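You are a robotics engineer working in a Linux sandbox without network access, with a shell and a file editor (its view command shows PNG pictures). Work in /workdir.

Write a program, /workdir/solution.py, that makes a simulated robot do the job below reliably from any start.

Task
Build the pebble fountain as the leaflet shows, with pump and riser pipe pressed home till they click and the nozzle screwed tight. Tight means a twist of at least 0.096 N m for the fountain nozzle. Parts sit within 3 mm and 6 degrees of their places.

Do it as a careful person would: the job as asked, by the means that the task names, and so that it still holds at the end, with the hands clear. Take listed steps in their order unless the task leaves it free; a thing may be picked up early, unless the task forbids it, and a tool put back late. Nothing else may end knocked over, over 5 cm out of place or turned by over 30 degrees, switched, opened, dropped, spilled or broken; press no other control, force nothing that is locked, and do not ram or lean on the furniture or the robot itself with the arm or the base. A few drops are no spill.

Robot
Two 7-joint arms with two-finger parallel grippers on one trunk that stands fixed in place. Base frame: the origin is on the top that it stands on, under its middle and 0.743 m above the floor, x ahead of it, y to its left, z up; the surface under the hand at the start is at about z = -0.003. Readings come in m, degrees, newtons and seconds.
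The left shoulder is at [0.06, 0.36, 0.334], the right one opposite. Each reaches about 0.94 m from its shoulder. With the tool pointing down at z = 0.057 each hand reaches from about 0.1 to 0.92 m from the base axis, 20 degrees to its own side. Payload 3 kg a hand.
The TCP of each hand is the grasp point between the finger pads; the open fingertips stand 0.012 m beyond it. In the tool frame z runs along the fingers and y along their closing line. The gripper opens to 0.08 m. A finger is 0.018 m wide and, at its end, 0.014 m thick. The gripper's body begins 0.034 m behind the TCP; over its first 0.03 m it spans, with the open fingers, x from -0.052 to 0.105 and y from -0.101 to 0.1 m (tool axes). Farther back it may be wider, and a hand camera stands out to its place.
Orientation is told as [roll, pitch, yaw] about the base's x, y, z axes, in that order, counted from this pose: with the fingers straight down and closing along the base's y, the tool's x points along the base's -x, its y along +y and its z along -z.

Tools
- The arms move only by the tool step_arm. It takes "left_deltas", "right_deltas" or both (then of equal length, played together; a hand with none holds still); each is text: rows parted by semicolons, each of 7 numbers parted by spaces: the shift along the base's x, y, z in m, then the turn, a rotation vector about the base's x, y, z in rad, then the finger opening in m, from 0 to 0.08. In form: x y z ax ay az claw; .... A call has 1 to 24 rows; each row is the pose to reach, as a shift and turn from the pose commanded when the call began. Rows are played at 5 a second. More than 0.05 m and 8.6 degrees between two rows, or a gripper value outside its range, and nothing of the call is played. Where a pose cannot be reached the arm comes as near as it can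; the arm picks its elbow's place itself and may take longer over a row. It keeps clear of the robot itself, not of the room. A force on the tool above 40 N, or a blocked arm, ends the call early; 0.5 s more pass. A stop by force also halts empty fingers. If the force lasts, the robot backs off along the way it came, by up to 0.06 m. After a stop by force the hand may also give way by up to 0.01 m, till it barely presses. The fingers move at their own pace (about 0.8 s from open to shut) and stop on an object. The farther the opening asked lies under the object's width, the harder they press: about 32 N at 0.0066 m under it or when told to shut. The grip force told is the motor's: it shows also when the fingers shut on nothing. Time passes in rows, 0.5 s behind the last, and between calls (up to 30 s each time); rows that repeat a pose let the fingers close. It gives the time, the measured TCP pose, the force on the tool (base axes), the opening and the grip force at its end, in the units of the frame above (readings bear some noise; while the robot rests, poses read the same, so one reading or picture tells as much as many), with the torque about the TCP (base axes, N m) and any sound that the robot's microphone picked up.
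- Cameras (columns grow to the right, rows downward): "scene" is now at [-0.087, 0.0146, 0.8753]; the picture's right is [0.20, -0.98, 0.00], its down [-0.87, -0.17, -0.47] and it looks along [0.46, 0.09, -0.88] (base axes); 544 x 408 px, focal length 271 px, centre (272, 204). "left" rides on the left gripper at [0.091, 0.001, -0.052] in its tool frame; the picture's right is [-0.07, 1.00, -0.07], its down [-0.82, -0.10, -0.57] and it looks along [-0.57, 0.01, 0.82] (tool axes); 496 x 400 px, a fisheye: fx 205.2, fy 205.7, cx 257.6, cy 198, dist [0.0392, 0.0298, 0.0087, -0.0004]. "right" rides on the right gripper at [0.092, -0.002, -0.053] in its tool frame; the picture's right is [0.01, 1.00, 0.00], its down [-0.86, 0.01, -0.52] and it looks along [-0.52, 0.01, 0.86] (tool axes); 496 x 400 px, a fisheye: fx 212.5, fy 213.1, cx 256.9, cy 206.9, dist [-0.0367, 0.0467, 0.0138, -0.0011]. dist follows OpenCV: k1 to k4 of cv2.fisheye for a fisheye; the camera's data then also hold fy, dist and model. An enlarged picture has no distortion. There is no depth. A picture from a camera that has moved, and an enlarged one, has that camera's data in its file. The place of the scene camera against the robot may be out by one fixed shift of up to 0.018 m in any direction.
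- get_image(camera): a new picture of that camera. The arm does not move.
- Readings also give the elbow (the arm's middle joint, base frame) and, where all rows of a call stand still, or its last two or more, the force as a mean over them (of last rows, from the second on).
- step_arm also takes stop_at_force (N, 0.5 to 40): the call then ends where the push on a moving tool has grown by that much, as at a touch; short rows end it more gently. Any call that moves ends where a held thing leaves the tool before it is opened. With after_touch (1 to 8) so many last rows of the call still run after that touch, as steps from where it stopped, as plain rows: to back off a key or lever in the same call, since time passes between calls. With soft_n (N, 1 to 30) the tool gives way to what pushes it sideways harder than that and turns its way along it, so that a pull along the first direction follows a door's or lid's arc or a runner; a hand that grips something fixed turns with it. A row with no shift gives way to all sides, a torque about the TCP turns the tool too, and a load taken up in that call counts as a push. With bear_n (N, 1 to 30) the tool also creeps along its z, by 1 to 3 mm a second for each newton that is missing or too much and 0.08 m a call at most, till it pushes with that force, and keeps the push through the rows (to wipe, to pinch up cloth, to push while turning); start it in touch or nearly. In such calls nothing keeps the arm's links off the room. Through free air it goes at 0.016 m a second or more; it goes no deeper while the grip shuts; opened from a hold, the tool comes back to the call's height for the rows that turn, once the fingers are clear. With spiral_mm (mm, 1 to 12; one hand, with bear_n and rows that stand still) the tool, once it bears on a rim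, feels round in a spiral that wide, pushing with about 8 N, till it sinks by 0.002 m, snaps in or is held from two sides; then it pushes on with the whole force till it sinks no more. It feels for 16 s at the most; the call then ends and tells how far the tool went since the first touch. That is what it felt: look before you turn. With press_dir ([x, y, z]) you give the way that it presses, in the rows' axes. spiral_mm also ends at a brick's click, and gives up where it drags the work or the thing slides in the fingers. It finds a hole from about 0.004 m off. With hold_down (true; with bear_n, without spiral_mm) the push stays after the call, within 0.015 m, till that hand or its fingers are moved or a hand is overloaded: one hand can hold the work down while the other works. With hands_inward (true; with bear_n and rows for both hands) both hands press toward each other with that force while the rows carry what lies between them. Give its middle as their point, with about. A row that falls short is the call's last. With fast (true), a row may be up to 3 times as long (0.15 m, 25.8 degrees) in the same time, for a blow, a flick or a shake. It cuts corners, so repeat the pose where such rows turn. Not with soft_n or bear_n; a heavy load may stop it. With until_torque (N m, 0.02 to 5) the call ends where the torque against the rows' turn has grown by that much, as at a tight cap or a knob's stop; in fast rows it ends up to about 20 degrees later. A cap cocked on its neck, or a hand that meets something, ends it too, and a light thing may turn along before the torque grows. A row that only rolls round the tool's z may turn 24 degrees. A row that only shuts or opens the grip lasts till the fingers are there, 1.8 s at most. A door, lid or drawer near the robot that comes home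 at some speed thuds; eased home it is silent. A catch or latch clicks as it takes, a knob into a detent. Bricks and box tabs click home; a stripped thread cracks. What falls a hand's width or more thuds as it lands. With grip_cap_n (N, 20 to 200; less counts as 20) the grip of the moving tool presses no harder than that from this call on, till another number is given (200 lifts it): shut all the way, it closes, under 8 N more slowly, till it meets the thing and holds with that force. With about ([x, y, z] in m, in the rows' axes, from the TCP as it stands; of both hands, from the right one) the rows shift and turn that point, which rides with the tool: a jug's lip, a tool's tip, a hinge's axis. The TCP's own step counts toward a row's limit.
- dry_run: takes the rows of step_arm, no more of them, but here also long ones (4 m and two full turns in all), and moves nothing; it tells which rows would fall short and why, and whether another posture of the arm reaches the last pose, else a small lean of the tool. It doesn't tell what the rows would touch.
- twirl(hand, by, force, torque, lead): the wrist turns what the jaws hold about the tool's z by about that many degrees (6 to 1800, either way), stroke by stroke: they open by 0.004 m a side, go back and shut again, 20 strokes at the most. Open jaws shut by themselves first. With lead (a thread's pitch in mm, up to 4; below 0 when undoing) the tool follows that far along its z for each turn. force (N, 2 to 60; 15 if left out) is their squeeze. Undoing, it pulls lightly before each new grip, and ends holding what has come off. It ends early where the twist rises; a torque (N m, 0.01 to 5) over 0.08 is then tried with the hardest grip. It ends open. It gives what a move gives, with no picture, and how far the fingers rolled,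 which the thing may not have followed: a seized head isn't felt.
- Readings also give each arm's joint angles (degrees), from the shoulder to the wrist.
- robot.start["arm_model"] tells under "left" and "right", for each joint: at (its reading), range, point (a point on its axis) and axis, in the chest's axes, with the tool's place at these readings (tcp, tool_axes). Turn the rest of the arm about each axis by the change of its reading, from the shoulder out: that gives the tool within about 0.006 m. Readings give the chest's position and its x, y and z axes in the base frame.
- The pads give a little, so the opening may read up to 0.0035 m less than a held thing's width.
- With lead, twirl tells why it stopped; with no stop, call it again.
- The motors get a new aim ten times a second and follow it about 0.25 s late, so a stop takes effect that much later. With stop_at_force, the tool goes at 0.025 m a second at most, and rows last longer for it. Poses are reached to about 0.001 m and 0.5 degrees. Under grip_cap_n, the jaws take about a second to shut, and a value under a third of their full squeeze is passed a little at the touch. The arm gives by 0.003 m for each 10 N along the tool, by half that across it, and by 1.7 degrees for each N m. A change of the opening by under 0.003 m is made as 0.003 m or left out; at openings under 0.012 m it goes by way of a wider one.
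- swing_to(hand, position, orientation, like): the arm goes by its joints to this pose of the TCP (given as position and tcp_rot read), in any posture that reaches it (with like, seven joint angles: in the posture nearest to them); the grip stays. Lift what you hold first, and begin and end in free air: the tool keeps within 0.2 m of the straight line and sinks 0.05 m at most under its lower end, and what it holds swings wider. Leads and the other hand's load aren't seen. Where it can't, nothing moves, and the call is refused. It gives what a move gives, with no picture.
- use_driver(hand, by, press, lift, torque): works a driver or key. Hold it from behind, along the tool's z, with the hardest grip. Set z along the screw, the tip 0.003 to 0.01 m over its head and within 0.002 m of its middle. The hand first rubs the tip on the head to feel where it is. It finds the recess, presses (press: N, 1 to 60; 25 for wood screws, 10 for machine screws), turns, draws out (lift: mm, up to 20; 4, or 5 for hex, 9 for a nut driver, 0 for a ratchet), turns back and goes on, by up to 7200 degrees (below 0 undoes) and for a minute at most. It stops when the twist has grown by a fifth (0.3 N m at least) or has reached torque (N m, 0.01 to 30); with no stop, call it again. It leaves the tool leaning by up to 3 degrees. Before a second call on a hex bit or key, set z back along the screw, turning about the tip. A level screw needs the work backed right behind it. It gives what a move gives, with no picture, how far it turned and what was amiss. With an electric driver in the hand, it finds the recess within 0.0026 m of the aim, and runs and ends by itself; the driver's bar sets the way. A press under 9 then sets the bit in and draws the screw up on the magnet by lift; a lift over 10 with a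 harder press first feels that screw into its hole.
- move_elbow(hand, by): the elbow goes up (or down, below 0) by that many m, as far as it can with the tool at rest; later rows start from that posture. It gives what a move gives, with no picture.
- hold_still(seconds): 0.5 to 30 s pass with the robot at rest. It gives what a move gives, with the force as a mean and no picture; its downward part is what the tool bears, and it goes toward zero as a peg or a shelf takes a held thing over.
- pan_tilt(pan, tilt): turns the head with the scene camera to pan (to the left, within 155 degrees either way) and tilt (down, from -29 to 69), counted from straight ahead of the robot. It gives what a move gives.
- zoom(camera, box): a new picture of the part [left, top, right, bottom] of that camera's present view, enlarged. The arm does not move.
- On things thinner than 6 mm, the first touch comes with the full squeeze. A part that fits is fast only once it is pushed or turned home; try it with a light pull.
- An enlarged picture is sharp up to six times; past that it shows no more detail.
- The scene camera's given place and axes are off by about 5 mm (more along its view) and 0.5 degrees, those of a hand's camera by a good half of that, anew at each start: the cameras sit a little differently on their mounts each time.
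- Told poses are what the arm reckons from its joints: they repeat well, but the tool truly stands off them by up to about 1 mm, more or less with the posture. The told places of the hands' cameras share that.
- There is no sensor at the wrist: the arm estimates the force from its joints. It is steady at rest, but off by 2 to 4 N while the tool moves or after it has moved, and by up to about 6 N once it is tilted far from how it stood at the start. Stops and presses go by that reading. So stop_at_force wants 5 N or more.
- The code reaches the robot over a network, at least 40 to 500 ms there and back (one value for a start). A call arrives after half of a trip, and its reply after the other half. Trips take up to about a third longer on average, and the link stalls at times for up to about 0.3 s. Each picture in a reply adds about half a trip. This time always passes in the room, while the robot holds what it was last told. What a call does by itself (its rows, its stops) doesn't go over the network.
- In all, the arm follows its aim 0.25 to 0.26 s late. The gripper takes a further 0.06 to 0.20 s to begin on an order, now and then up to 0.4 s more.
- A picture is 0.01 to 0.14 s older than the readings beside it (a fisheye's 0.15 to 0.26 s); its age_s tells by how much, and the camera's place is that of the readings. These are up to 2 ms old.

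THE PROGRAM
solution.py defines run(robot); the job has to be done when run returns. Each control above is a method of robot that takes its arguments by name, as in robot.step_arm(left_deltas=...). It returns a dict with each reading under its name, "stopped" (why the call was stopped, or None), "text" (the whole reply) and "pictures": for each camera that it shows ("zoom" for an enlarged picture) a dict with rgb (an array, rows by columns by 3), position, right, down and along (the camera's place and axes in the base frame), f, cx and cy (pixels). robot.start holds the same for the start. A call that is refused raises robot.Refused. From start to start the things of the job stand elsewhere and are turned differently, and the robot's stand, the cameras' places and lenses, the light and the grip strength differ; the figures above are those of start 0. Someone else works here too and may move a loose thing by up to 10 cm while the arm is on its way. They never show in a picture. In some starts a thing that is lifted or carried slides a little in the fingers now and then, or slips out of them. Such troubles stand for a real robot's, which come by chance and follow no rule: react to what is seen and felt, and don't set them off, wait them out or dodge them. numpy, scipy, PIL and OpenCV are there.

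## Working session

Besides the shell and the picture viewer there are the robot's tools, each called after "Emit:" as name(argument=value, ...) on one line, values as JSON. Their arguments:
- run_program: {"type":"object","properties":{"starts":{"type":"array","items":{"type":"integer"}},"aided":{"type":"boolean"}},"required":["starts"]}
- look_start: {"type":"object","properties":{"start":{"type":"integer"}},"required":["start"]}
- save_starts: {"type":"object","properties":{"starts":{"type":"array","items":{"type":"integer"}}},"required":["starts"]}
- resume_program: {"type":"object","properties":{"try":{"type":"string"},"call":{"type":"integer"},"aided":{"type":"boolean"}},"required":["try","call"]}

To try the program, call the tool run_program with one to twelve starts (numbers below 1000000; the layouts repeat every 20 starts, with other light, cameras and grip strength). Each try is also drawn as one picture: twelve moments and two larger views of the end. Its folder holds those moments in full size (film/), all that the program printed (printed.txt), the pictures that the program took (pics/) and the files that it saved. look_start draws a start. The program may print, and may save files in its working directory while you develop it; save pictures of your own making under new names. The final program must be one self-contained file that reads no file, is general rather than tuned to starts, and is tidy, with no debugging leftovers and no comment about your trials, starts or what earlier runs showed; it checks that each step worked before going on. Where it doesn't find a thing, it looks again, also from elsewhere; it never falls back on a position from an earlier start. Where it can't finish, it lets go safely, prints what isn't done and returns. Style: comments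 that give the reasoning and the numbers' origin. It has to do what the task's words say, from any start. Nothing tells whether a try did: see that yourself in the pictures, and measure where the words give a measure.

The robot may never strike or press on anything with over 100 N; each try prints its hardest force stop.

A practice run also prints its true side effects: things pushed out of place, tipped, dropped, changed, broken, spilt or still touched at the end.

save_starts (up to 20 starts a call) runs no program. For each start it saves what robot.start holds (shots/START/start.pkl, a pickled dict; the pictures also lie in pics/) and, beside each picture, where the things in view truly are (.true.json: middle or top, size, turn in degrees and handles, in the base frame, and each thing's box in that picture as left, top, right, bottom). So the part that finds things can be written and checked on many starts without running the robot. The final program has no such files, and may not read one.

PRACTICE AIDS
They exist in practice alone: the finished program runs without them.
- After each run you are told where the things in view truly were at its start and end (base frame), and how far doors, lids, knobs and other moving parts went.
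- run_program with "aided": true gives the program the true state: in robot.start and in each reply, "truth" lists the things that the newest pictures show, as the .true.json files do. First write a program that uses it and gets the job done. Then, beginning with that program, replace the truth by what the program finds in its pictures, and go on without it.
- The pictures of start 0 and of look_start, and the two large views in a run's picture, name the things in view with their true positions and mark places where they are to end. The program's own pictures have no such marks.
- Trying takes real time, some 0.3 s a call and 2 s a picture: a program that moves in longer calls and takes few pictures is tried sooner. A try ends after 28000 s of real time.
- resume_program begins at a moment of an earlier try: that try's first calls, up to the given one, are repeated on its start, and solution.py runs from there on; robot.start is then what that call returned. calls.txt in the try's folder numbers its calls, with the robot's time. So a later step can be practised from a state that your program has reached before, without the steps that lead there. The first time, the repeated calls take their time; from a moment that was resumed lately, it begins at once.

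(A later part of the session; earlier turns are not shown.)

```bash
cd /workdir && sed -n 980,1420p solution.py
```

```text
    """How much each pixel is the middle of a patch of the part's size and colour; and which show known things."""
    size, taken = ground_scale(picture), picture.silhouette(known, 4 * ground_scale(picture))
    like = likeness(picture, samples) * ~taken
    small, large = np.sort(part.kind.halves)[1:]
    inner, outer = (cv2.blur(like, (1 + 2 * int(radius * size),) * 2) for radius in (0.8 * small, 1.5 * large + 8))
    return np.maximum(inner - 1.5 * outer, 0), taken


def blob_votes(views, points, occlusion):
    """For each point in space, the mean of `blobs` over the pictures that can tell."""
    votes, voters = np.zeros(len(points)), np.ones(len(points))
    for picture, (image, taken) in views:
        tells = picture.marked(points, ~taken) & (picture.shows(points) if occlusion else True)
        votes += tells * picture.marked(points, image)
        voters += tells
    return votes / (voters if occlusion else np.sqrt(voters))


def attitudes(kind):
    """Rotations some 18 degrees apart that cover the ways in which a part can lie, as far as its outline tells."""
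    k = np.arange(60 if kind.period else 120)
    z, around = 1 - k / 59.5, 2.4 * k  # the golden angle spreads the axes evenly
    axes = np.c_[np.sqrt(1 - z**2) * np.cos(around), np.sqrt(1 - z**2) * np.sin(around), z]
    return [between(UP, axis) @ turn(UP, yaw) for axis in axes for yaw in range(0, 180, 15 if kind.period else 180)]


def at_rest(part, level):
    """The part on each of its faces at some level, in turns of 12 degrees."""
    faces = [between(up, UP) for up in np.eye(3)[not part.kind.period:]]
    rests = [part.resting(turn(UP, yaw) @ face) for face in faces
             for yaw in range(0, 360, 12 if part.kind.period or face[2, 2] < 0.5 else 360)]
    return [shifted(rest.T, [*part.middle[:2], level]) for rest in rests]


def pose_of(part, middle, levels, samples, pictures):
    """A part as close pictures show it, known by `samples` of its tints.

    Mostly it rests on one of the levels, near where it was thought to be; else it is propped up about `middle`."""
    kind, like = part.kind, [likeness(picture, samples) for picture in pictures]
    step, views = max(2.0, kind.radius / 12), []
    for picture, mask in zip(pictures, like):
        apart = 0.8 * step * pixels_per_mm(picture, part.middle)
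        views.append((apart, picture, edge_image(picture, (mask + ~picture.bare) / 2, apart / 2)))

    def fitted(T, tilt=8, some=pictures):
        return Fit(kind.shape, some, T, part.scale, doubt(3, 3, tilt, 8), step)

    def evidence(fit):
        """Edges that are not there reach a closeness of 0.25."""
        return (fit.closeness - 0.25) * fit.count

    def singly(T):
        """Taken one by one, the pictures tell finer differences."""
        return [fitted(T, 1, [picture]) for picture in pictures]

    def likeliest(guesses, shifts, count):
        guesses = [T for T in guesses if kind is not DECK or abs(T[2, 2]) > 0.4]  # on edge, it would match any line
        scores = np.sum([[edge_scores(kind.rough, T, part.scale, shifts, *view) for T in guesses] for view in views], 0)
        ranked = np.argsort(-scores.max(1))[:count]
        return max((fitted(shifted(guesses[k], shifts[scores[k].argmax()])) for k in ranked), key=evidence)

    fits = [likeliest(at_rest(part, level), level_shifts(14 * step, 29), 5) for level in levels] + [fitted(part.T)]
    across = range(-5, 6) if kind is DECK else range(-2, 3)  # sheen on the deck draws `middle` toward one end
    nudges = np.array(list(product(across, across, range(-2, 3)))) * step / 1000
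    for about in (middle, part.at(max(fits, key=evidence).T).middle):
        fits.append(likeliest([part.posed(about, rotation).T for rotation in attitudes(kind)], nudges, 8))
    rough = part.at(max(fits, key=evidence).T)
    ways_round = [rough.posed(rough.middle, rough.T[:3, :3] * signs).T
                  for signs in ((1, 1, 1), (-1, -1, 1), (1, -1, -1), (-1, 1, -1))]
    fit = fitted(max((T for T in ways_round if kind not in REVERSIBLE or T[2, 2] >= 0),
                     key=lambda T: sum(map(evidence, singly(T))) + 5 * T[2, 2]))  # in doubt, the right way up
    found = part.at(fit.T)
    level = fitted(found.posed(found.middle, between(fit.T[:3, 2], UP) @ fit.T[:3, :3]).T, 0)
    if tilt_of(fit.T) < 20 and level.closeness > fit.closeness - 0.08:  # two more freedoms alone gain up to that
        found.T = level.T
    coloured = np.mean([mask[picture.silhouette(found.solids())].mean() for picture, mask in zip(pictures, like)])
    found.quality = np.mean([fit.closeness * min(1, fit.seen / 0.6) for fit in singly(found.T)])
    found.quality *= np.interp(coloured, (0, 0.3, 0.5, 1), (0, 1, 1, 1.5))
    afloat = min(found.bottom - np.array(levels), key=abs)
    found.T[2, 3] -= afloat * (abs(afloat) < 0.004)
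    return found


def orange(picture, size, blur):
    """Copper is more orange than anything it can lie on, in light or shade; `size` is in px a mm, `blur` in mm."""
    image = np.float32(np.log(picture.smooth(0.7) + DARK_LEVEL) @ [1.5, -1, -0.5])
    without_highlights = cv2.morphologyEx(image, cv2.MORPH_CLOSE, disc(2.5 * size))
    return cv2.GaussianBlur(without_highlights, (0, 0), blur * size)


def copper_bars(pictures, cells):
    """For each cell in space, the share of the pictures that show a narrow bar of copper there."""
    votes, voters = np.zeros(cells.shape[:-1]), np.full(cells.shape[:-1], 2.0)
    for picture in pictures:
        size = ground_scale(picture)
        bars = cv2.morphologyEx(orange(picture, size, 1.2), cv2.MORPH_TOPHAT, disc(11 * size))
        bars = cv2.dilate(np.clip(bars / 0.5, 0, 1), disc(4 * size))  # the cameras disagree by about that many mm
        pixels = picture.project(cells.reshape(len(cells), -1, 3))
        held = picture.holds(pixels).reshape(votes.shape)
        votes += held * picture.sample(pixels, bars).reshape(votes.shape)
        voters += held
    return votes / voters


def copper_rod(pictures, earlier, table):
    """The middle, axis and quality of the best line of copper; one that was there earlier counts for less."""
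    cells = map_cells(COARSE, table + 0.006)[:, :, None] + COARSE * np.arange(19)[:, None] * UP
    new = copper_bars(pictures, cells) - 0.6 * copper_bars(earlier, cells)
    best = np.column_stack(np.unravel_index(np.argsort(-new.ravel())[:250], new.shape))
    a, b = (best[k] for k in np.triu_indices(len(best), 1))
    middles, axes = (a + b) / 2, unit(b - a)
    lines = (middles + np.arange(-8, 9)[:, None, None] * axes).T  # the pipe is 17 cells long
    scores = np.mean(ndimage.map_coordinates(new, lines, order=1, mode="nearest") * (lines[2] > -0.7), 1)
    return cells[0, 0, 0] + COARSE * middles[scores.argmax()], axes[scores.argmax()], scores.max()


def copper_view(picture, pipe, reach):
    """What `outline_contrast` needs of a picture, to compare it `reach` mm inside and outside the pipe's outline."""
    size = pixels_per_mm(picture, pipe.middle)
    return picture, orange(picture, size, 0.7 * reach), size * reach


def outline_contrast(pipe, picture, image, reach):
    """How much more copper there is inside a pipe's outline than outside it; 1 if that is plain all round."""
    steps = []
    for edges in pipe.kind.shape:
        points, directions = model_edges([edges], pipe.T, pipe.scale, picture)
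        pixels, normals = edge_pixels(picture, points, directions)
        outward = normals * np.sign(np.sum(normals * (pixels - pixels.mean(0))))
        inside, outside = picture.sample(pixels + np.multiply.outer([-reach, reach], outward), image)
        steps.append(np.tanh((inside - outside) / 0.3) * picture.holds(pixels))
    return np.concatenate(steps).mean()


def traced(pipe, pictures):
    """The fallen pipe, laid onto some close pictures from coarse to fine, with either end ahead."""
    def at(x):
        return pipe.posed(x[:3] / 1000, between(UP, x[3:]))

    def misfit(x, views):
        return -np.mean([outline_contrast(at(x), *view) for view in views]) + (np.linalg.norm(x[3:]) / 80 - 1) ** 2

    start = np.r_[1000 * pipe.middle, 80 * pipe.T[:3, 2]]
    guesses = [start + np.r_[up * UP, slope * UP] for up in (-8, 4, 16) for slope in (-6, 6)]
    for reach in (5, 2.5, 1.2):
        views = [copper_view(picture, pipe, reach) for picture in pictures]
        found = [optimize.minimize(misfit, x, (views,), "Nelder-Mead", tol=0.2,
                                   options=dict(initial_simplex=x + 2 * reach * np.eye(7, 6))) for x in guesses]
        best = min(found, key=lambda result: result.fun)
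        guesses = [best.x, best.x * [1, 1, 1, -1, -1, -1]]
    return Thing(pipe.kind, at(best.x).T, pipe.scale, -best.fun, fallen=True)


# ---------------------------------------------------------------- what is where

# Qualities of sightings. Chance matches reach about 0.3, so anything under SURE needs a close look.
LEAST_QUALITY, SURE, JUST_MOVED, CLOSE_UP = 0.15, 0.35, 0.5, 1.0
TALLEST = 0.32  # m: the leaflets stand higher than anything else on the table


def best_of(things):
    return max(things, key=lambda thing: thing.quality, default=None)


def grouped(sightings):
    """The sightings of each thing, best first."""
    groups = []
    for thing in sorted(sightings, key=lambda thing: -thing.quality):
        group = next((group for group in groups if thing.clashes(group[0])), None)
        if group:
            group.append(thing)
        elif thing.quality > LEAST_QUALITY:
            groups.append([thing])
    return groups


def among(thing, others):
    return any(other.kind is thing.kind and other.clashes(thing) for other in others)


def share_out(sightings, kinds, mistaken):
    """Give each entry of `kinds` the thing that, over all pictures, looks most like it."""
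    alike = [Thing(kind, thing.T, thing.scale, 0.7 * thing.quality)
             for thing in sightings for kind in LOOK_ALIKES.get(thing.kind, [])]
    groups = grouped(thing for thing in sightings + alike if thing.kind in kinds and not among(thing, mistaken))
    merits = np.zeros((len(groups), len(kinds)))
    for row, group in zip(merits, groups):
        row[:] = [sum(thing.quality**2 for thing in group if thing.kind is kind) for kind in kinds]
        row *= group[0].quality**2 / row.max()
    return [best_of(thing for thing in groups[i] if thing.kind is kinds[j])
            for i, j in zip(*optimize.linear_sum_assignment(-merits)) if merits[i, j] > LEAST_QUALITY**2]


def level_of(thing, height=None):
    """The corners of a flat thing's top, or of the level at some height (mm) in it."""
    x, y, top = thing.kind.solids[0].max(0)
    return apply(thing.T, rectangle(x, y, height or top) * thing.scale / 1000)


def spots_on(level):
    return np.linspace(np.linspace(level[0], level[1], 20), np.linspace(level[3], level[2], 20), 10).reshape(-1, 3)


def tints_at(spots, pictures):
    """The tints at those of some spots that the pictures show."""
    return np.concatenate([p.sample(p.project(spots)[None], p.tints)[0][p.shows(spots)] for p in pictures])


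def searches_on(level, pictures):
    """Searches for what stands on a plain, level surface."""
    for picture in pictures:
        tints = tints_at(spots_on(level), [picture])
        if len(tints) > 20:
            plain = picture.silhouette([level]) & against(picture.tints, np.median(tints, 0), WOOD_SPREAD)[1]
            # Its own narrow sides are ground, too.
            sides = disc(2.5 * pixels_per_mm(picture, level.mean(0)))
            bare = cv2.morphologyEx(np.uint8(picture.bare | plain), cv2.MORPH_CLOSE, sides)
            yield Search(picture, bare > 0, level[0, 2], level)


def lowest_view(picture, cells, clear, size):
    """For each cell, the least height at which the picture looks past it at `clear` pixels."""
    # Half a cell is taken off, so that thin rods cannot slip between the cells.
    clear = cv2.erode(np.uint8(clear), disc(5 * size)) > 0
    heights = np.full(len(cells), TALLEST, np.float32)
    for level in np.arange(0, TALLEST, COARSE):
        cut = np.flatnonzero(heights > level)
        cut = cut[picture.marked(cells[cut] + level * UP, clear)]
        heights[cut[picture.shows(cells[cut] + level * UP, picture.robot)]] = level
    return heights


class World:
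    """What the program knows of the table, the cameras and the state of the build."""

    def __init__(self):
        self.mounts = {camera: np.eye(4) for camera in HANDS + ("scene",)}
        self.mat = {}  # its tone, for each camera
        self.tints = {}  # samples, for each kind
        self.basin = self.board = self.clutter = self.bare = None
        self.loose, self.leaflets, self.first_pictures, self.first_parts = [], [], [], []
        self.mistaken = []  # sightings that a close look did not bear out
        self.hemmed_in = []  # places of parts that seem out of reach, where more views may clear the map
        self.lost = {}  # for each kind of which a part has fallen, where that happened
        self.jolted = False  # whether a part has fallen since the stack was last looked at
        self.done = self.checked = 0  # how many parts have been put in, and how many steps are finished

    @property
    def table(self):
        return self.basin.place[2] if self.basin else 0.0  # the robot stands on the table's level

    @property
    def scale(self):
        return self.basin.scale

    def seated(self, step):
        """The part of a step where it belongs."""
        kind, x, z, yaw = step
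        return Thing(kind, self.basin.T @ upright(np.array([x, 0, z]) * self.scale / 1000, yaw), self.scale)

    def built(self):
        return [self.seated(step) for step in STEPS[:self.done]]

    def walls(self):
        return [self.basin.T @ pose(rotation=self.scale * np.eye(3)) @ B for B in WALLS]

    def fountain(self):
        """Boxes round what stands of it."""
        return self.walls() + [B for thing in self.built() for B in thing.boxes()]

    def fitted(self, kind):
        return next(thing for thing in self.built() if thing.kind is kind)

    def lose(self, kind, place):
        self.lost[kind], self.jolted = place, True

    def take_back(self):
        """The last part is not in after all."""
        self.done -= 1
        self.lose(STEPS[self.done][0], self.basin.place)

    def things(self):
        return [thing for thing in (self.basin, self.board, *self.built(), *self.loose) if thing]

    def mark_ground(self, camera, pictures, anew=False):
        """Mark the mat in a whole picture and in enlarged parts of it, which have a colour cast of their own."""
        whole, cells = pictures[0], map_cells(COARSE, self.table).reshape(-1, 3)
        if anew or camera not in self.mat:
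            self.mat[camera] = mat_tone(whole, self.table, self.mat.get(camera))
        whole.tints, whole.bare = against(tones(whole), self.mat[camera], MAT_SPREAD)
        for picture in pictures[1:]:
            image, common = tones(picture), cells[picture.holds(picture.project(cells))]
            near, far = (p.sample(p.project(common)[None], x)[0] for p, x in ((picture, image), (whole, whole.tints)))
            on_mat = whole.marked(common, whole.bare)
            tone = np.median(near[on_mat] if on_mat.sum() > 50 else near - far, 0)
            picture.tints, picture.bare = against(image, tone, MAT_SPREAD)
        return pictures

    def spot_basin(self, pictures, scales):
        """The best sighting of the basin, the same way round as before.

        At first its x axis is taken to the robot's right, as the leaflet shows it to a reader."""
        seen = best_of(thing for picture in pictures
                       for thing in Search(picture, picture.bare, self.table).sightings(BASIN, scales))
        if seen is None or seen.quality < LEAST_QUALITY:
            raise Trouble("the basin is not to be seen")
        before = yaw_of(self.basin.T) if self.basin else -90
        return seen.at(upright(seen.place, before + wrap(yaw_of(seen.T) - before, 180)))

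    def reconcile(self, hand, fits):
        """Set the aim of a hand's camera so that its views of the basin agree; returns the basin as they show it."""
        mount = self.mounts[hand]

        def unpack(x):
            return Thing(BASIN, upright(x[:3] / 1000, x[3]), x[4]), nudged(mount, np.r_[0, 0, 0, x[5:], 0])

        def misses(x):
            """In units of what an arm is out by from one posture to the next: 1 mm and a quarter of a degree."""
            basin, aimed = unpack(x)
            for fit in fits:
                carrier, eye = fit.pictures[0].carrier, fit.pictures[0].eye
                seen = pose(eye + (fit.T[:3, 3] - eye) * basin.scale / fit.scale, fit.T[:3, :3])
                miss = inverse(basin.T) @ carrier @ aimed @ inverse(carrier @ mount) @ seen
                yield from np.r_[1000 * miss[:3, 3], 4 * np.degrees(rotvec(miss[:3, :3]))]

        guess = np.r_[1000 * fits[0].T[:3, 3], yaw_of(fits[0].T), 1, 0, 0]
        best = optimize.least_squares(lambda x: list(misses(x)), guess)
        if len(fits) < 3 or min(fit.support for fit in fits) < 0.6 or abs(best.fun).max() > 4:
            raise Trouble("the views of the basin do not agree")
        basin, self.mounts[hand] = unpack(best.x)
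        return basin

    def line_up_scene(self, pictures):
        """Correct the scene camera's place by the basin, which the hands have measured."""
        whole = pictures[0]
        seen = self.spot_basin([whole], self.scale * np.array([0.97, 1, 1.03]))
        eye = self.basin.place + (whole.eye - seen.place) * self.scale / seen.scale
        for picture in pictures:
            picture.remount(pose(apply(inverse(whole.carrier), eye)))
        Fit(BASIN.shape + BAYS, pictures, self.basin.T, self.scale, doubt(mount=(10, 0.3, 0.3)))
        self.mounts["scene"] = whole.mount

    def follow_basin(self, seen, pictures):
        """Take up a new place of the basin if it has been moved. A sighting may be out by the width of its rim."""
        if seen.quality > SURE and not np.allclose(seen.T, self.basin.T, atol=[0.03] * 3 + [0.006]):
            guesses = [self.basin.T, seen.T] + [seen.T @ pose(by) for by in circle(0.007, 0, 4)]
            T = best_fit(BASIN, pictures, guesses, self.scale, doubt(across=5, yaw=2), 5).T
            if not np.allclose(T, self.basin.T, atol=[0.01] * 3 + [0.002]):
                self.basin.T = T

    def take_stock(self, pictures):
        """Find everything anew in the pictures of a survey, of which the first is the head's."""
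        wholes = [picture for picture in pictures if picture.whole]
        self.follow_basin(self.spot_basin(wholes, [self.scale]), pictures)
        unscreened = list(map(copy, pictures))
        close = [picture for picture in unscreened if not picture.whole]
        for picture in pictures:
            picture.screens = picture.screens + [B for thing in [self.basin] + self.built() for B in thing.boxes()]
        self.find_leaflets(pictures)
        kinds = [step[0] for step in STEPS[self.done:]]
        found = self.weighed(self.find_parts(kinds, pictures), close)
        known, new_kinds = [thing for thing in self.loose if not thing.fallen], set(kinds) - set(self.tints)
        self.loose = share_out(found, kinds, self.mistaken)
        for thing in self.loose:
            thing.fallen = thing.kind in self.lost and not among(thing, known)
            if thing.quality > SURE and thing.kind in new_kinds:
                self.learn_tints(thing, unscreened if thing.kind is DECK else close)
        if not self.first_pictures:
            self.first_pictures, self.first_parts = unscreened, list(map(copy, self.loose))
        self.map_clutter(wholes)

    def learn_tints(self, thing, pictures):
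        """Keep a part's tints, to know it by in any pose if it should fall."""
        for picture in pictures:
            if picture.shows(thing.core()).all():
                tints = picture.tints[picture.silhouette(thing.solids()) & ~picture.bare]
                self.tints.setdefault(thing.kind, []).extend(tints[::1 + len(tints) // 1000])

    def blob_views(self, part, pictures, things):
        """Each picture with its patches of the part's colour, leaving out those that are known things."""
        known = [solid for thing in things if thing.quality > SURE and not thing.fallen and thing.kind is not DECK
                 for solid in thing.solids()]
        return [(p, blobs(part, self.tints[part.kind], p, known)) for p in pictures if not p.whole]

    def leads(self, kind, pictures):
        """Where a fallen part may be: at patches of its colour that are new, or where its shape was seen."""
        seen = [thing for thing in self.loose if thing.kind is kind and thing.fallen]
        if kind is PIPE:
            return share_out([self.fallen_pipe(pictures)] + seen, [PIPE], self.mistaken)
        if kind not in self.tints:
            return []
        part = Thing(kind, np.eye(4), self.scale, LEAST_QUALITY, fallen=True)
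        now = self.blob_views(part, pictures, self.loose + self.built())
        cells = (map_cells(0.006, self.table)[:, :, None] + np.arange(0.008, 0.22, 0.012)[:, None] * UP).reshape(-1, 3)
        reach = np.median(kind.halves) / 1000 + 0.004
        propped = cKDTree(skin(self.fountain(), 0.006)).query(cells, distance_upper_bound=reach)[0] < reach
        cells = cells[(cells[:, 2] < self.table + 0.035) & (cells[:, 0] > 0) | propped]
        cells = cells[np.argsort(-blob_votes(now, cells, occlusion=False))[:5000]]
        then = self.blob_views(part, self.first_pictures, self.first_parts)
        scores, leads = blob_votes(now, cells, occlusion=True) - blob_votes(then, cells, occlusion=True), []
        while len(leads) < 3 and scores.max() > 0.05:
            leads.append(part.posed(cells[scores.argmax()], np.eye(3)))
            scores[np.hypot(*(cells - leads[-1].place).T[:2]) < 0.02 + kind.radius / 1000] = 0
        return leads[:1] + [thing for thing in seen if not any(map(thing.overlaps, leads[:1]))] + leads[1:]

    def levels_near(self, point, margin=0.03):
        """The heights of the surfaces on which something could rest about there, the highest last."""
        tops = [level_of(thing) for thing in self.things() if thing.kind in (BOARD, DECK)]
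        covered = any(thing.kind is DECK for thing in self.built())
        tops.append(level_of(self.basin, None if covered else BASIN_FLOOR))
        return [self.table] + sorted(top[0, 2] for top in tops if cv2.pointPolygonTest(
            np.float32(1000 * top[:, :2]), tuple(1000 * point[:2]), True) > -1000 * margin)

    def close_up(self, part, pictures):
        """A fallen part as close pictures show it."""
        if part.kind is PIPE:
            return traced(part, pictures)
        steps = np.linspace(-1, 1, 25) * max(0.03, 0.6 * part.kind.radius / 1000)
        cells = part.middle + np.array(list(product(steps, steps, 2 * steps)))
        cells = cells[cells[:, 2] > self.table]
        votes = blob_votes(self.blob_views(part, pictures, self.loose + self.built()), cells, occlusion=True)
        middle = cells[votes >= 0.93 * votes.max()].mean(0)
        return pose_of(part, middle, self.levels_near(part.middle), self.tints[part.kind], pictures)

    def recover(self, part):
        """Take a fallen part into the stock, in place of what it had been taken for."""
        def ousted(thing):
            if thing.kind is part.kind:
                return thing.fallen or thing.clashes(part)
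            return thing.quality < SURE and thing.clashes(part)

        self.loose = [thing for thing in self.loose if not ousted(thing)] + [part]
        part.quality = CLOSE_UP
        return part

    def fallen_pipe(self, pictures):
        """A pipe that has fallen may lean on things at any slope, or have landed on its foot anywhere."""
        middle, axis, quality = copper_rod(pictures, self.first_pictures, self.table)
        foot = [*middle[:2], self.levels_near(middle, 0)[-1]]
        pipe = Thing(PIPE, upright(foot), self.scale, quality, fallen=True)
        return pipe.posed(middle, between(UP, axis)) if abs(axis[2]) < 0.94 else pipe
```

```bash
cd /workdir && sed -n 1420,1880p solution.py
```

```text
        return pipe.posed(middle, between(UP, axis)) if abs(axis[2]) < 0.94 else pipe

    def weighed(self, sightings, pictures):
        """What was not counted to the kit at first is less likely ours if it lay there then, or lies far off."""
        earlier = [picture for picture in self.first_pictures if not picture.whole]
        for thing in sightings:
            if self.first_parts and thing.quality > LEAST_QUALITY and not any(map(thing.clashes, self.first_parts)):
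                then, now = (tints_at(thing.core(), some) for some in (earlier, pictures))
                old = len(then) and len(now) and np.linalg.norm((now.mean(0) - then.mean(0)) / WOOD_SPREAD) < 1
                if old or all(np.linalg.norm(thing.place - part.place) > 0.25 for part in self.first_parts):
                    thing.quality *= 0.6
        return sightings

    def choose_board(self, sightings, pictures):
        """Other kits have such boards as well; ours is the one with the pipe on it."""
        found = []
        for board, *_ in grouped(sightings)[:3]:
            board.T = best_fit(BOARD, pictures, [board.T], self.scale, doubt(5, yaw=3), 6).T
            pipes = [pipe.quality for search in searches_on(level_of(board), pictures)
                     for pipe in search.sightings(PIPE, [self.scale])]
            board.quality += 2 * max(pipes, default=0) + bool(self.board and self.board.overlaps(board))
            found.append(board)
        if not found:
            raise Trouble("the board that holds the pipe is not to be seen")
        self.board = best_of(found)

    def find_leaflets(self, pictures):
        self.leaflets = []
        for T, scale in islice(Search(pictures[0], pictures[0].bare, self.table).leaflets(), 2):
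            fit = Fit(LEAFLET.shape, pictures, T, scale, doubt(across=10, yaw=3, size=3), 10)
            in_view = pictures[0].shows(model_edges(LEAFLET.shape, fit.T, fit.scale, pictures[0])[0]).mean()
            if fit.support * in_view > (0.65 if self.leaflets else 0.45):  # a second one is mostly hidden
                self.leaflets.append(Thing(LEAFLET, fit.T, fit.scale))

    def find_parts(self, kinds, pictures):
        """Sightings of parts that lie free on the mat or on the board."""
        def sightings(search, sought):
            return [thing for kind in sought for thing in search.sightings(kind, [self.scale])]

        small, on_mat = [kind for kind in dict.fromkeys(kinds) if kind is not DECK], []
        for picture in pictures:
            on_mat += sightings(Search(picture, picture.bare, self.table), [BOARD] + small * (not picture.whole))
            if DECK in kinds:  # it is so large that it borders on other things, so all other colours count as ground
                on_mat += sightings(Search(picture, picture.bare | ~DECK.coloured(picture.tints), self.table), [DECK])
        close = [picture for picture in pictures if not picture.whole]
        self.choose_board([thing for thing in on_mat if thing.kind is BOARD], close)
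        on_board = [thing for search in searches_on(level_of(self.board), close) for thing in sightings(search, small)]
        return [thing for thing in on_mat + on_board if thing.kind is not BOARD
                and thing.overlaps(self.board) == (thing in on_board) and not thing.overlaps(self.basin)]

    def map_clutter(self, pictures):
        """Whatever is not known counts as tall, until a picture shows ground or a known thing behind it."""
        cells = map_cells(COARSE, self.table).reshape(-1, 3)
        known = [solid for thing in self.things() if thing.quality > SURE for solid in thing.solids()]
        wood = self.board and np.median(tints_at(spots_on(level_of(self.board)), pictures), 0)
        over_mat, over_wood = [], []
        for picture in pictures:
            size = pixels_per_mm(picture, picture.eye * [1, 1, 0])
            clear = picture.bare | picture.silhouette(known, 2 + 9 * size)
            over_mat.append(lowest_view(picture, cells, clear, size))
            if self.board:
                lightness = cv2.morphologyEx(picture.tints[..., 2], cv2.MORPH_GRADIENT, disc(1))
                flat = (np.linalg.norm((picture.tints - wood) / WOOD_SPREAD, axis=2) < 1) & (lightness < 0.15)
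                flat = cv2.dilate(cv2.erode(np.uint8(flat), disc(8 * size)), disc(2 + 12 * size)) > 0
                over_wood.append(lowest_view(picture, cells, clear | flat, size))
        heights = np.min(over_mat, 0)
        if over_wood:  # plain wood in two pictures is a board, with at most some small parts on it
            heights = np.minimum(heights, np.maximum(np.sort(over_wood, 0)[1], 0.02))
        bare = np.any([picture.marked(cells, picture.bare) & picture.shows(cells) for picture in pictures], 0)
        self.clutter, self.bare = (x.reshape(map_cells(COARSE, 0).shape[:2]) for x in (heights, bare))

    def surroundings(self):
        """Heights above the table on the coarse map: the clutter, and the wall along the mat's far edge."""
        cells = map_cells(COARSE, 0)[..., :2]
        patches = ndimage.label(ndimage.binary_opening(self.bare, iterations=2))[0]
        near = patches[(patches > 0) & (abs(cells[..., 0] - 0.25) < 0.2)]
        mat = cv2.approxPolyDP(cv2.convexHull(np.float32(cells[np.isin(patches, near)])), COARSE, True)[:, 0]
        normals = (np.roll(mat, -1, 0) - mat)[:, ::-1] * [1, -1]
        ahead = unit(normals[np.argmax(normals[:, 0])])
        axes = np.array([ahead, ahead[::-1] * [-1, 1]]).T
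        beyond, before = cells @ axes - (mat @ axes).max(0), (mat @ axes).min(0) - cells @ axes
        heights = self.clutter.copy()
        # Nothing stands on the table's rim, in the gap beside it or on the robot's side of it.
        heights[(before[..., 0] > -0.03) | (beyond[..., 0] > -0.01) | (abs(before[..., 1] - 0.02) < 0.06)] = 0
        for x, y, radius in ROBOT_FEET:
            heights[np.linalg.norm(cells - [x, y], axis=2) < radius] = 0
        for leaflet in self.leaflets:  # their shape is known better than the map has it
            x, y, _ = np.moveaxis(apply(inverse(leaflet.T), map_cells(COARSE, 0)), 2, 0)
            heights[(x > -0.03) & (abs(y) < 0.03 + LEAFLET_FACE[0, 1] * leaflet.scale / 1000)] = 0
        heights[beyond[..., 0] > 0.005] = 9
        return heights


# ---------------------------------------------------------------- planning

PARKED = np.array([-35.0, -35, 0, 130, 0, 85, 0])  # folded up and swung outward, for either arm
AT_EASE = np.array([0.0, 20, 0, 120, 0, 60, -45])
HOVER = 0.09    # m above its work from where a hand takes its first look
PLAY = 0.004    # m between a part and each open finger
KEEP_OFF, SQUEEZE = 0.036, 0.018  # m: the robot stops so far from its own body, or up to so much nearer
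MOST_FALL = 0.015  # m that a part may be let fall on the mat, if the hand can go no lower
EASY = 6        # what a move costs that is made in postures with little strain
NO_LOAD = np.zeros((0, 4))
YAWS = np.arange(0, 360, 15)
ANY_LEAN = (0, 10, -10, 20, -20, 30, -30, 45, 52, 60, -38, -45)  # beyond these, the hand meets the table
FEW_LEANS = (0, 20, -20, 45)
# Ways to rest the fingers on a spot: their lean, and how far (m) they stay back from it.
TOUCHES = ((0, 0), (-25, 0), (25, 0), (45, 0), (52, 0), (56, 0.002), (59, 0.006))

# Where a hand works: the tool's pose, the height above it at which swings end, and the postures up there.
Station = namedtuple("Station", "arm tool rise postures strain")
# Taking a part at a station and bringing it to a goal (None: into the open), through the air or dragged.
Move = namedtuple("Move", "cost part take goal dragged")


@lru_cache(maxsize=None)
def hand_skin(opening_mm):
    """Points on the hand, and the room (m) to be left under each: only the fingers feel a touch."""
    palm, pads = skin(PALM, 0.008), skin(fingers(opening_mm / 1000), 0.005)
    return np.r_[palm, pads], np.r_[np.full(len(palm), 0.003), np.zeros(len(pads))]


def look_up(heights, step, points):
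    cell = np.clip(np.rint((points[..., :2] - MAP_FROM) / step), 0, np.array(heights.shape) - 1).astype(int)
    return heights[cell[..., 0], cell[..., 1]]


def stamp(heights, cloud, margin):
    hull = cv2.convexHull(np.float32(cloud[:, :2]))
    grown = (hull + circle(margin, 0, 12)[:, :2] - MAP_FROM).reshape(-1, 2)
    corners = cv2.convexHull(np.int32(16 * grown[:, ::-1] / FINE))
    cv2.fillConvexPoly(heights, corners, cloud[:, 2].max() + 0.0005, shift=4)


def load_balls(part, tool):
    """Spheres round a held part, in the tool's frame."""
    points = apply(inverse(tool), skin(part.boxes(), 0.02))
    return balls(list(0.025 * np.unique(np.rint(points / 0.025), axis=0)), 0.02)


def tips_height(tool):
    return apply(tool, rectangle(FINGER_HALF_WIDTH, 0, FINGER_TIP))[:, 2].min()


def width_across(part, tool):
    """How wide the part is where the fingers close on it."""
    solids = part.solids()[part.kind is DECK:]  # the deck is taken by its hub
    cloud = np.concatenate([solid for solid in solids if solid[:, 2].max() > tips_height(tool)]) - tool[:3, 3]
    contour = along_loop(cloud[cv2.convexHull(np.float32(1000 * cloud[:, :2]), returnPoints=False)[:, 0]], 100, UP)[0]
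    closing = tool[:3, 1]
    return np.ptp(contour[abs(contour @ np.cross(closing, UP)) < FINGER_HALF_WIDTH + 0.002] @ closing)


def opening_for(part, tool):
    return max(0.028, width_across(part, tool) + 2 * PLAY)


def grip_on(part, yaw, lean):
    """The tool's pose with the fingers' lowest edge at the part's grip height, beside its middle."""
    a = np.radians(abs(lean))
    height = part.kind.grip * part.scale / 1000 + FINGER_TIP * np.cos(a) + FINGER_HALF_WIDTH * np.sin(a)
    # 3 mm toward the wrist at full lean: that centres the pads' lowest corners, and the pipe passes the palm.
    return part.T @ upright([0, 0, 0], yaw) @ pose([0.003 * lean / 45, 0, height], tool_axes(0, lean))


def equivalents(thing):
    """All poses in which a part looks as it does in this one."""
    return [thing.T @ upright([0, 0, 0], yaw) for yaw in YAWS if yaw % (thing.kind.period or 1) == 0]


def squared(part, tool):
    """The part as the closing jaws leave it: between them, with its nearest pair of sides square to them."""
    closing, rotation = tool[:3, 1], part.T[:3, :3]
    x, y, z = closing @ rotation
    sides = np.diag([x, y, z]) if part.kind.grip_period > 1 else np.array([[x, y, 0], [0, 0, z]])
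    middle = part.middle - closing * (closing @ (part.middle - tool[:3, 3]))
    return part.posed(middle, between(rotation @ max(sides, key=np.linalg.norm), closing) @ rotation)


def grips_on(part, leans, step):
    """Poses of the tool for taking a part, each with how much higher (m) it may stay, and a price."""
    kind, metres = part.kind, part.scale / 1000
    if tilt_of(part.T) < (75 if kind is DECK else 30):
        spare = np.ptp(kind.solids[0][:, 2]) * metres / (2 if kind in SHEER else 4)
        for lean, yaw in product(leans, range(0, 360, max(step, kind.grip_period))):
            grip = grip_on(part, yaw, lean)
            if abs(grip[2, 1]) < 0.5 and grip[2, 2] < -0.2:  # the hand comes straight down
                yield grip, spare, 6 * abs(grip[2, 1])
    if not part.fallen or kind is DECK or kind is PIPE and not part.tumbled:
        return
    # A fallen part is also taken with the fingers level, from wherever they hardly turn it as they close.
    facing = [np.degrees(np.arctan2(y, x)) for x, y, z in part.T[:3, 2 * (not kind.period):3].T if abs(z) < 0.98]
    yaws = np.unique(np.add.outer(facing or [0], range(0, 360, 90 if kind.period else 30)).round() % 360)
    cloud = np.concatenate(part.solids())
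    yaws = [yaw for yaw in yaws if np.ptp(cloud @ turn(UP, yaw)[:, 1]) < WIDEST - 2 * PLAY]
    jolts = [abs(np.concatenate(squared(part, upright(part.middle, yaw)).solids()) - cloud).max() for yaw in yaws]
    deep, longest = min(0.009, part.middle[2] - part.bottom - 0.0016), kind.halves.argmax()
    length = part.T[:3, longest] * kind.halves[longest] * metres
    for lean, (yaw, jolt), share in product(leans, zip(yaws, jolts), (0, 0.4, -0.4, 0.75, -0.75)):
        tool = upright(part.middle + share * length, yaw) @ pose([0.003 * lean / 45, 0, 0], tool_axes(0, lean))
        off_middle = (kind.radius > 30) * 0.4 + (kind is PIPE)
        if jolt < min(jolts) + 0.005 and abs(share) <= off_middle * (abs(unit(length) @ tool[:3, 1]) < 0.5):
            down = tips_height(tool) - tool[2, 3] + deep
            yield shifted(tool, -down * UP), deep, 3 * (not part.tumbled) + 300 * jolt + 3 * abs(share)


def rests(held, opening):
    """Ways to put a held part on level ground, the most upright first. From a slant it falls onto its foot."""
    axis, easy = held.T[:3, 2], tool_axes(0, 10).T @ UP
    steepest = np.degrees(np.arctan(held.kind.halves[:2].min() / held.kind.waist)) - 5
    for tilt in [0, *np.arange(10, steepest, 5), 90, tilt_of(pose(rotation=between(easy, UP)) @ held.T)]:
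        up = turn(unit(np.cross(axis, easy)), tilt) @ axis  # the vertical, in the tool's frame
        rest = held.resting(between(up @ held.T[:3, :3], UP))
        lowest = apply(rest.T @ inverse(held.T), hand_skin(round(1000 * opening))[0])[:, 2].min()
        if up[2] < -0.35 and lowest > -MOST_FALL:
            yield rest


class Planner:
    """Plans against a map of heights, so a hand that is clear at its work is clear all the way up."""

    def __init__(self, world, arms, leave_out=None, doubtful=0.01):
        self.world, self.arms = world, arms
        self.floors, self.known = {}, {}
        ratio = round(COARSE / FINE)
        rough = world.surroundings()
        rough = np.maximum(rough, cv2.dilate(rough * (rough > 0.05), disc(doubtful / COARSE)))
        self.heights = np.float32(world.table + look_up(rough, COARSE, map_cells(FINE, 0)))
        if leave_out and leave_out.fallen:
            # Low clutter round a fallen part is the part itself, or the wood on which it lies.
            around = np.full_like(self.heights, -1)
            stamp(around, np.concatenate(leave_out.solids()) + 0.03 * UP, 0.035)
            low = self.heights < around
            self.heights[low] = np.minimum(self.heights[low], max(leave_out.bottom, world.table))
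        if world.basin:
            stamp(self.heights, world.basin.solids()[0], 0.002)
            for hollow in HOLLOWS:
                stamp(self.heights, apply(world.basin.T, hollow * world.scale / 1000), 0)
        # Loose things have only been seen from afar, to about 5 mm.
        solids = [(solid[:, 2].max(), solid, margin)
                  for things, margin in ((world.built(), 0.0015), ([world.board] + world.loose, 0.004))
                  for thing in things if thing not in (None, leave_out) for solid in thing.solids()]
        for leaflet, share in product(world.leaflets, np.linspace(0, 1, 60)):  # a ramp, with its prop behind
            back, half, top = LEAFLET_FACE[3] * leaflet.scale / 1000
            stair = apply(leaflet.T, rectangle(back, half, share * top, (1 + share) * back))
            solids.append((stair[0, 2], stair, 0.004 + 0.008 * share))
        tops = np.full_like(self.heights, world.table)
        for _, solid, margin in sorted(solids, key=first):
            stamp(tops, solid, margin)
        self.heights = np.maximum(self.heights, tops)
        self.coarse = cv2.dilate(self.heights, np.ones((ratio, ratio), np.uint8))[::ratio, ::ratio]

    def lift_needed(self, tool, opening):
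        """How far the hand has to stay above this pose."""
        key = round(1000 * opening), tuple(np.round(tool, 4).ravel())
            points, room = hand_skin(key[0])
            points = apply(tool, points)
            self.known[key] = max(0.0, np.max(look_up(self.heights, FINE, points) + room - points[:, 2]))

    def passes(self, part):
        """Whether a carried part is 8 mm above all that is under it."""
        points = skin(part.boxes(), 0.008)
        return np.all(points[:, 2] > look_up(self.heights, FINE, points) + 0.008)

    def sunk(self, spheres):
        """How far each sphere of each posture would have to rise to keep about 15 mm off all on the map."""
        depths = -spheres[..., 2]
        sizes = np.rint((spheres[:1, :, 3].ravel() + 0.015) / COARSE).astype(int)
        for size in set(sizes):
            if size not in self.floors:
                steps = np.arange(-size, size + 1)
                bowl = COARSE * np.sqrt(np.maximum(size**2 - steps**2 - steps[:, None]**2, 0))
                self.floors[size] = ndimage.grey_dilation(self.coarse, footprint=disc(size), structure=bowl)
            depths[:, sizes == size] += look_up(self.floors[size], COARSE, spheres[:, sizes == size])
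        return depths

    def aloft(self, spheres):
        return np.all(self.sunk(spheres) < 0, 1)

    def margins(self, arm, q, load=None):
        """For each posture: whether it keeps off the room, and what it has to spare to its joints' ends and the robot.

        Without `load`, the hand may be down at its work."""
        T, upper, fore = arm_balls(arm.kinematics, q)
        hand = hand_balls(T, NO_LOAD if load is None else load)
        links = np.concatenate([upper, fore], 1)
        pairs = ((links, arm.neighbour), (hand, arm.neighbour), (hand, arm.stand), (hand, upper), (fore, arm.stand),
                 (fore[:, 5:], upper[:, :2]))
        # The robot goes right up to the post, whose spheres are generous at its foot, where only the hand comes.
        gaps = [gap(*pair) for pair in pairs] + [gap(links, POST_BALLS) + 0.006, gap(hand, POST_BALLS) + 0.026]
        spare = np.c_[(arm.kinematics.slack(q) - 4) / 100, np.column_stack(gaps) - KEEP_OFF,
                      3 * berth(carried(T, HAND_OUTLINE)) - SQUEEZE]
        # The first two spheres are the shoulder, which only turns on the spot.
        return self.aloft(links[:, 2:]) & (load is None or self.aloft(hand)), spare

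    def rise_needed(self, tool, least, load):
        """How far straight up the hand has to go before it may swing."""
        spheres = hand_balls(tool[None], load, 0.01)
        over_all = self.world.table + TALLEST + spheres[..., 3] - spheres[..., 2]  # no height helps with the wall
        return max(least, np.minimum(self.sunk(spheres), over_all).max() + 0.005)

    def station(self, arm, tool, least=HOVER, load=NO_LOAD):
        """The postures from which this arm can go straight down to a pose; None if there are none."""
        key = arm, round(least, 3), len(load) > 0, tuple(np.round(tool, 3).ravel())
            kinematics, rise = arm.kinematics, self.rise_needed(tool, least, load)
            q = kinematics.postures(tool)
            strain = np.zeros(len(q))
            for lift, carrying in ((0, None), (rise / 2, None), (rise / 2, load)):
                if not len(q):
                    break
                q = np.nan_to_num(kinematics.follow(q, lift * UP), nan=999) if lift else q
                clear, spare = self.margins(arm, q, carrying)
                squeezed = -spare.min(1, initial=0) / SQUEEZE
                clear &= squeezed < 1
                q = q[clear]
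                strain = np.maximum(strain[clear], kinematics.strain(q, AT_EASE) + 10 * squeezed[clear])
            strain += np.minimum(abs(q - arm.q).max(1) / 40, 1) + abs(q - arm.q).sum(1) / 1000
            strain += 8 * sum(np.allclose(tool[:2], T[:2], atol=[0.3] * 3 + [0.03]) for T in arm.failures)
            self.known[key] = Station(arm, tool, rise, q[np.argsort(strain)[:8]], strain.min()) if len(q) else None

    def can_sidestep(self, arm, tool, offset):
        """Whether the hand, which is straight above `tool`, can go sideways from there with what it holds."""
        down = arm.kinematics.follow(arm.q, (tool - arm.tool)[:3, 3])
        q = np.nan_to_num(np.r_[down, arm.kinematics.follow(np.nan_to_num(down), offset)], nan=999)
        clear, spare = self.margins(arm, q)
        return clear[1] and np.all(spare[1] >= np.minimum(spare[0], 0)) and all(
            self.lift_needed(shifted(T, -0.01 * UP), arm.width) == 0 and (not arm.held or self.passes(arm.part(T)))
            for T in (shifted(tool, share * offset) for share in (1, 0.67, 0.33)))

    def passable(self, arm, path, load):
        """Whether the legs between some postures, straight in joint space, are clear and no tighter than the ends."""
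        legs = [np.linspace(a, b, 2 + int(abs(b - a).max() / 2)) for a, b in zip(path, path[1:])]
        clear, spare = self.margins(arm, np.concatenate(legs), load)
        # An arm that already stands too near something in the room gets 10 degrees to come clear.
        clear[:6] |= not clear[0]
        return clear.all() and np.all(spare > spare[[0, -1]].min(0, initial=0.003) - 0.003)

    def ways(self, arm, goals, load, rng, direct):
        """Paths to try: straight, then over the top, then along two trees that grow from both ends."""
        def moved(q, by):
            there = arm.kinematics.follow(q, by)[0]
            return there if np.isfinite(there).all() else q

        def nearest(tree, q):
            return min(tree, key=lambda branch: np.linalg.norm(branch[-1] - q))

        for goal, by in product(goals[:4 * direct], (0, 0.1, 0.2, 0.3)):
            yield [arm.q, moved(arm.q, by * UP), moved(goal, by * UP), goal]
        trees = [[arm.q]], [[goal] for goal in goals]
        for q in arm.trail[::-1]:  # the way by which it came may be the only way out
            if self.passable(arm, [trees[0][-1][-1], q], load):
                trees[0].append(trees[0][-1] + [q])
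        for k in range(800):
            tree, other = trees[k % 2], trees[1 - k % 2]
            branch = tree[rng.integers(len(tree))]
            if rng.random() < 0.4:
                q = moved(branch[-1], rng.normal([0, 0, 0.04], 0.07))
            else:  # folded up, an arm has room to turn any way
                folded = PARKED + np.r_[rng.uniform(-30, 110), rng.normal(0, 50 * rng.random(), 6)]
                branch = nearest(tree, folded) if rng.random() < 0.5 else branch
                q = branch[-1] + min(1, 1.3 * rng.random()) * (folded - branch[-1])
            clear, spare = self.margins(arm, q, load)
            root, tip = arm.kinematics.forward([branch[0], q])[0][:, 2, 3]
            if clear[0] and spare.min() > 0 and tip > min(root, 0.3) and self.passable(arm, [branch[-1], q], load):
                tree.append(branch + [q])
                yield (tree[-1] + nearest(other, q)[::-1])[::-1 if k % 2 else 1]

    def route(self, arm, goals, load, rng, direct):
        """Postures to pass from the present one to one of the goals."""
        for path in self.ways(arm, goals, load, rng, direct):
            if self.passable(arm, path, load):
                for skip in range(len(path) - 2, 0, -1):
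                    if direct and self.passable(arm, [path[skip - 1], path[skip + 1]], load):
                        del path[skip]
                return path[1:]
        raise Trouble(f"the {arm.hand} arm finds no clear way")

    def takes(self, part, leans, step=15):
        """Stations for taking the part, `step` degrees apart, each with the fingers' opening and their load."""
        for grip, spare, price in grips_on(part, leans, step):
            opening = opening_for(part, grip)
            higher = self.lift_needed(grip, opening)
            if opening <= WIDEST and higher <= spare:
                grip = shifted(grip, higher * UP)
                load = load_balls(part, grip)
                for arm in self.arms:
                    station = self.station(arm, grip, self.rise_needed(grip, HOVER, load))
                    if station:
                        yield station._replace(strain=station.strain + 400 * higher + price), opening, load

    def touches(self, spot, shifts):
        """Stations for resting the shut fingers on a spot, with room for some shifts from there."""
        for (lean, back), yaw in product(TOUCHES, YAWS):
            lowest_edge = upright(spot, yaw) @ pose([back, 0, 0], tool_axes(0, lean))
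            tool = lowest_edge @ pose([np.sign(lean) * FINGER_HALF_WIDTH, 0, -FINGER_TIP])
            if all(self.lift_needed(shifted(tool, by), 0) < 0.002 for by in shifts):
                yield from filter(None, (self.station(arm, tool) for arm in self.arms))

    def delivery(self, arm, tool, opening, load, most_drop=0.0, clearance=0.0):
        """The station for letting go of a part, as near above this pose as the hand fits."""
        drop = self.lift_needed(tool, opening)
        if drop > most_drop + 0.0005:
            return None
        station = self.station(arm, shifted(tool, drop * UP), clearance - drop + 0.05, load)
        return station and station._replace(strain=station.strain + 50 * drop)

    def transfer(self, part, goal, leans, step=15, **limits):
        """The easiest way for one hand to carry a part to a goal."""
        best = None
        for rank, lean in enumerate(leans):
            if best and best.cost < EASY + rank:  # easy enough: the later leans are second choices
                break
            for (take, opening, load), T in product(self.takes(part, [lean], step), equivalents(goal)):
                leave = self.delivery(take.arm, T @ inverse(part.T) @ take.tool, opening, load, **limits)
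                if leave and (not best or take.strain + leave.strain + rank < best.cost):
                    best = Move(take.strain + leave.strain + rank, part, take, goal, False)
        return best

    def laid_out(self, part, yaws):
        """A resting part put on bare mat, turned in each of some ways; the roomiest and handiest places first."""
        cells = map_cells(COARSE, self.world.table)
        bare = (self.coarse < self.world.table + 0.001) & self.world.bare
        for x, y, radius in ROBOT_FEET:
            bare &= np.linalg.norm(cells[..., :2] - [x, y], axis=2) > radius
        room = COARSE * ndimage.distance_transform_edt(bare)
        merit = np.minimum(room, 0.11) - 0.12 * np.linalg.norm(cells[..., :2] - [0.4, 0], axis=2)
        merit[room < 0.02] = -np.inf
        while np.isfinite(merit.max()):
            spot = cells.reshape(-1, 3)[merit.argmax()]
            merit[np.linalg.norm(cells - spot, axis=2) < 0.1] = -np.inf
            for laid in (part.at(upright(spot, yaw) @ part.T) for yaw in yaws):
                if look_up(room, COARSE, skin(laid.boxes(), COARSE)).min() > 0:
                    yield laid

    def limits(self, seat):
        """How far the part may drop into its seat, and from how high above it has to come."""
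        entry = max(thing.top for thing in [self.world.basin] + self.world.built() if thing.overlaps(seat))
        return dict(most_drop=seat.kind.drop / 1000, clearance=entry - seat.place[2])

    def fitting(self, part, seat):
        """A move that brings the part straight to its seat."""
        leans = part.kind.leans
        if part.tumbled:  # only the pipe is long enough to be set upright by a level hand
            leans = (30, 15, 45, 0, -30, -15) if part.kind is PIPE else ()
        return self.transfer(part, seat, leans, **self.limits(seat))

    def righting(self, part):
        """A move that puts a tumbled part in the open, as nearly upright as the grip on it allows."""
        best = None
        for lean in ANY_LEAN:
            for take, opening, _ in self.takes(part, [lean]):
                for rest in islice(rests(part.at(inverse(take.tool) @ squared(part, take.tool).T), opening), 1):
                    move = Move(take.strain + 1.5 * EASY + tilt_of(rest.T) / 6, part, take, None, False)
                    best = min(best or move, move, key=first)
            if best and best.cost < 2.5 * EASY:
                break
        return best
```

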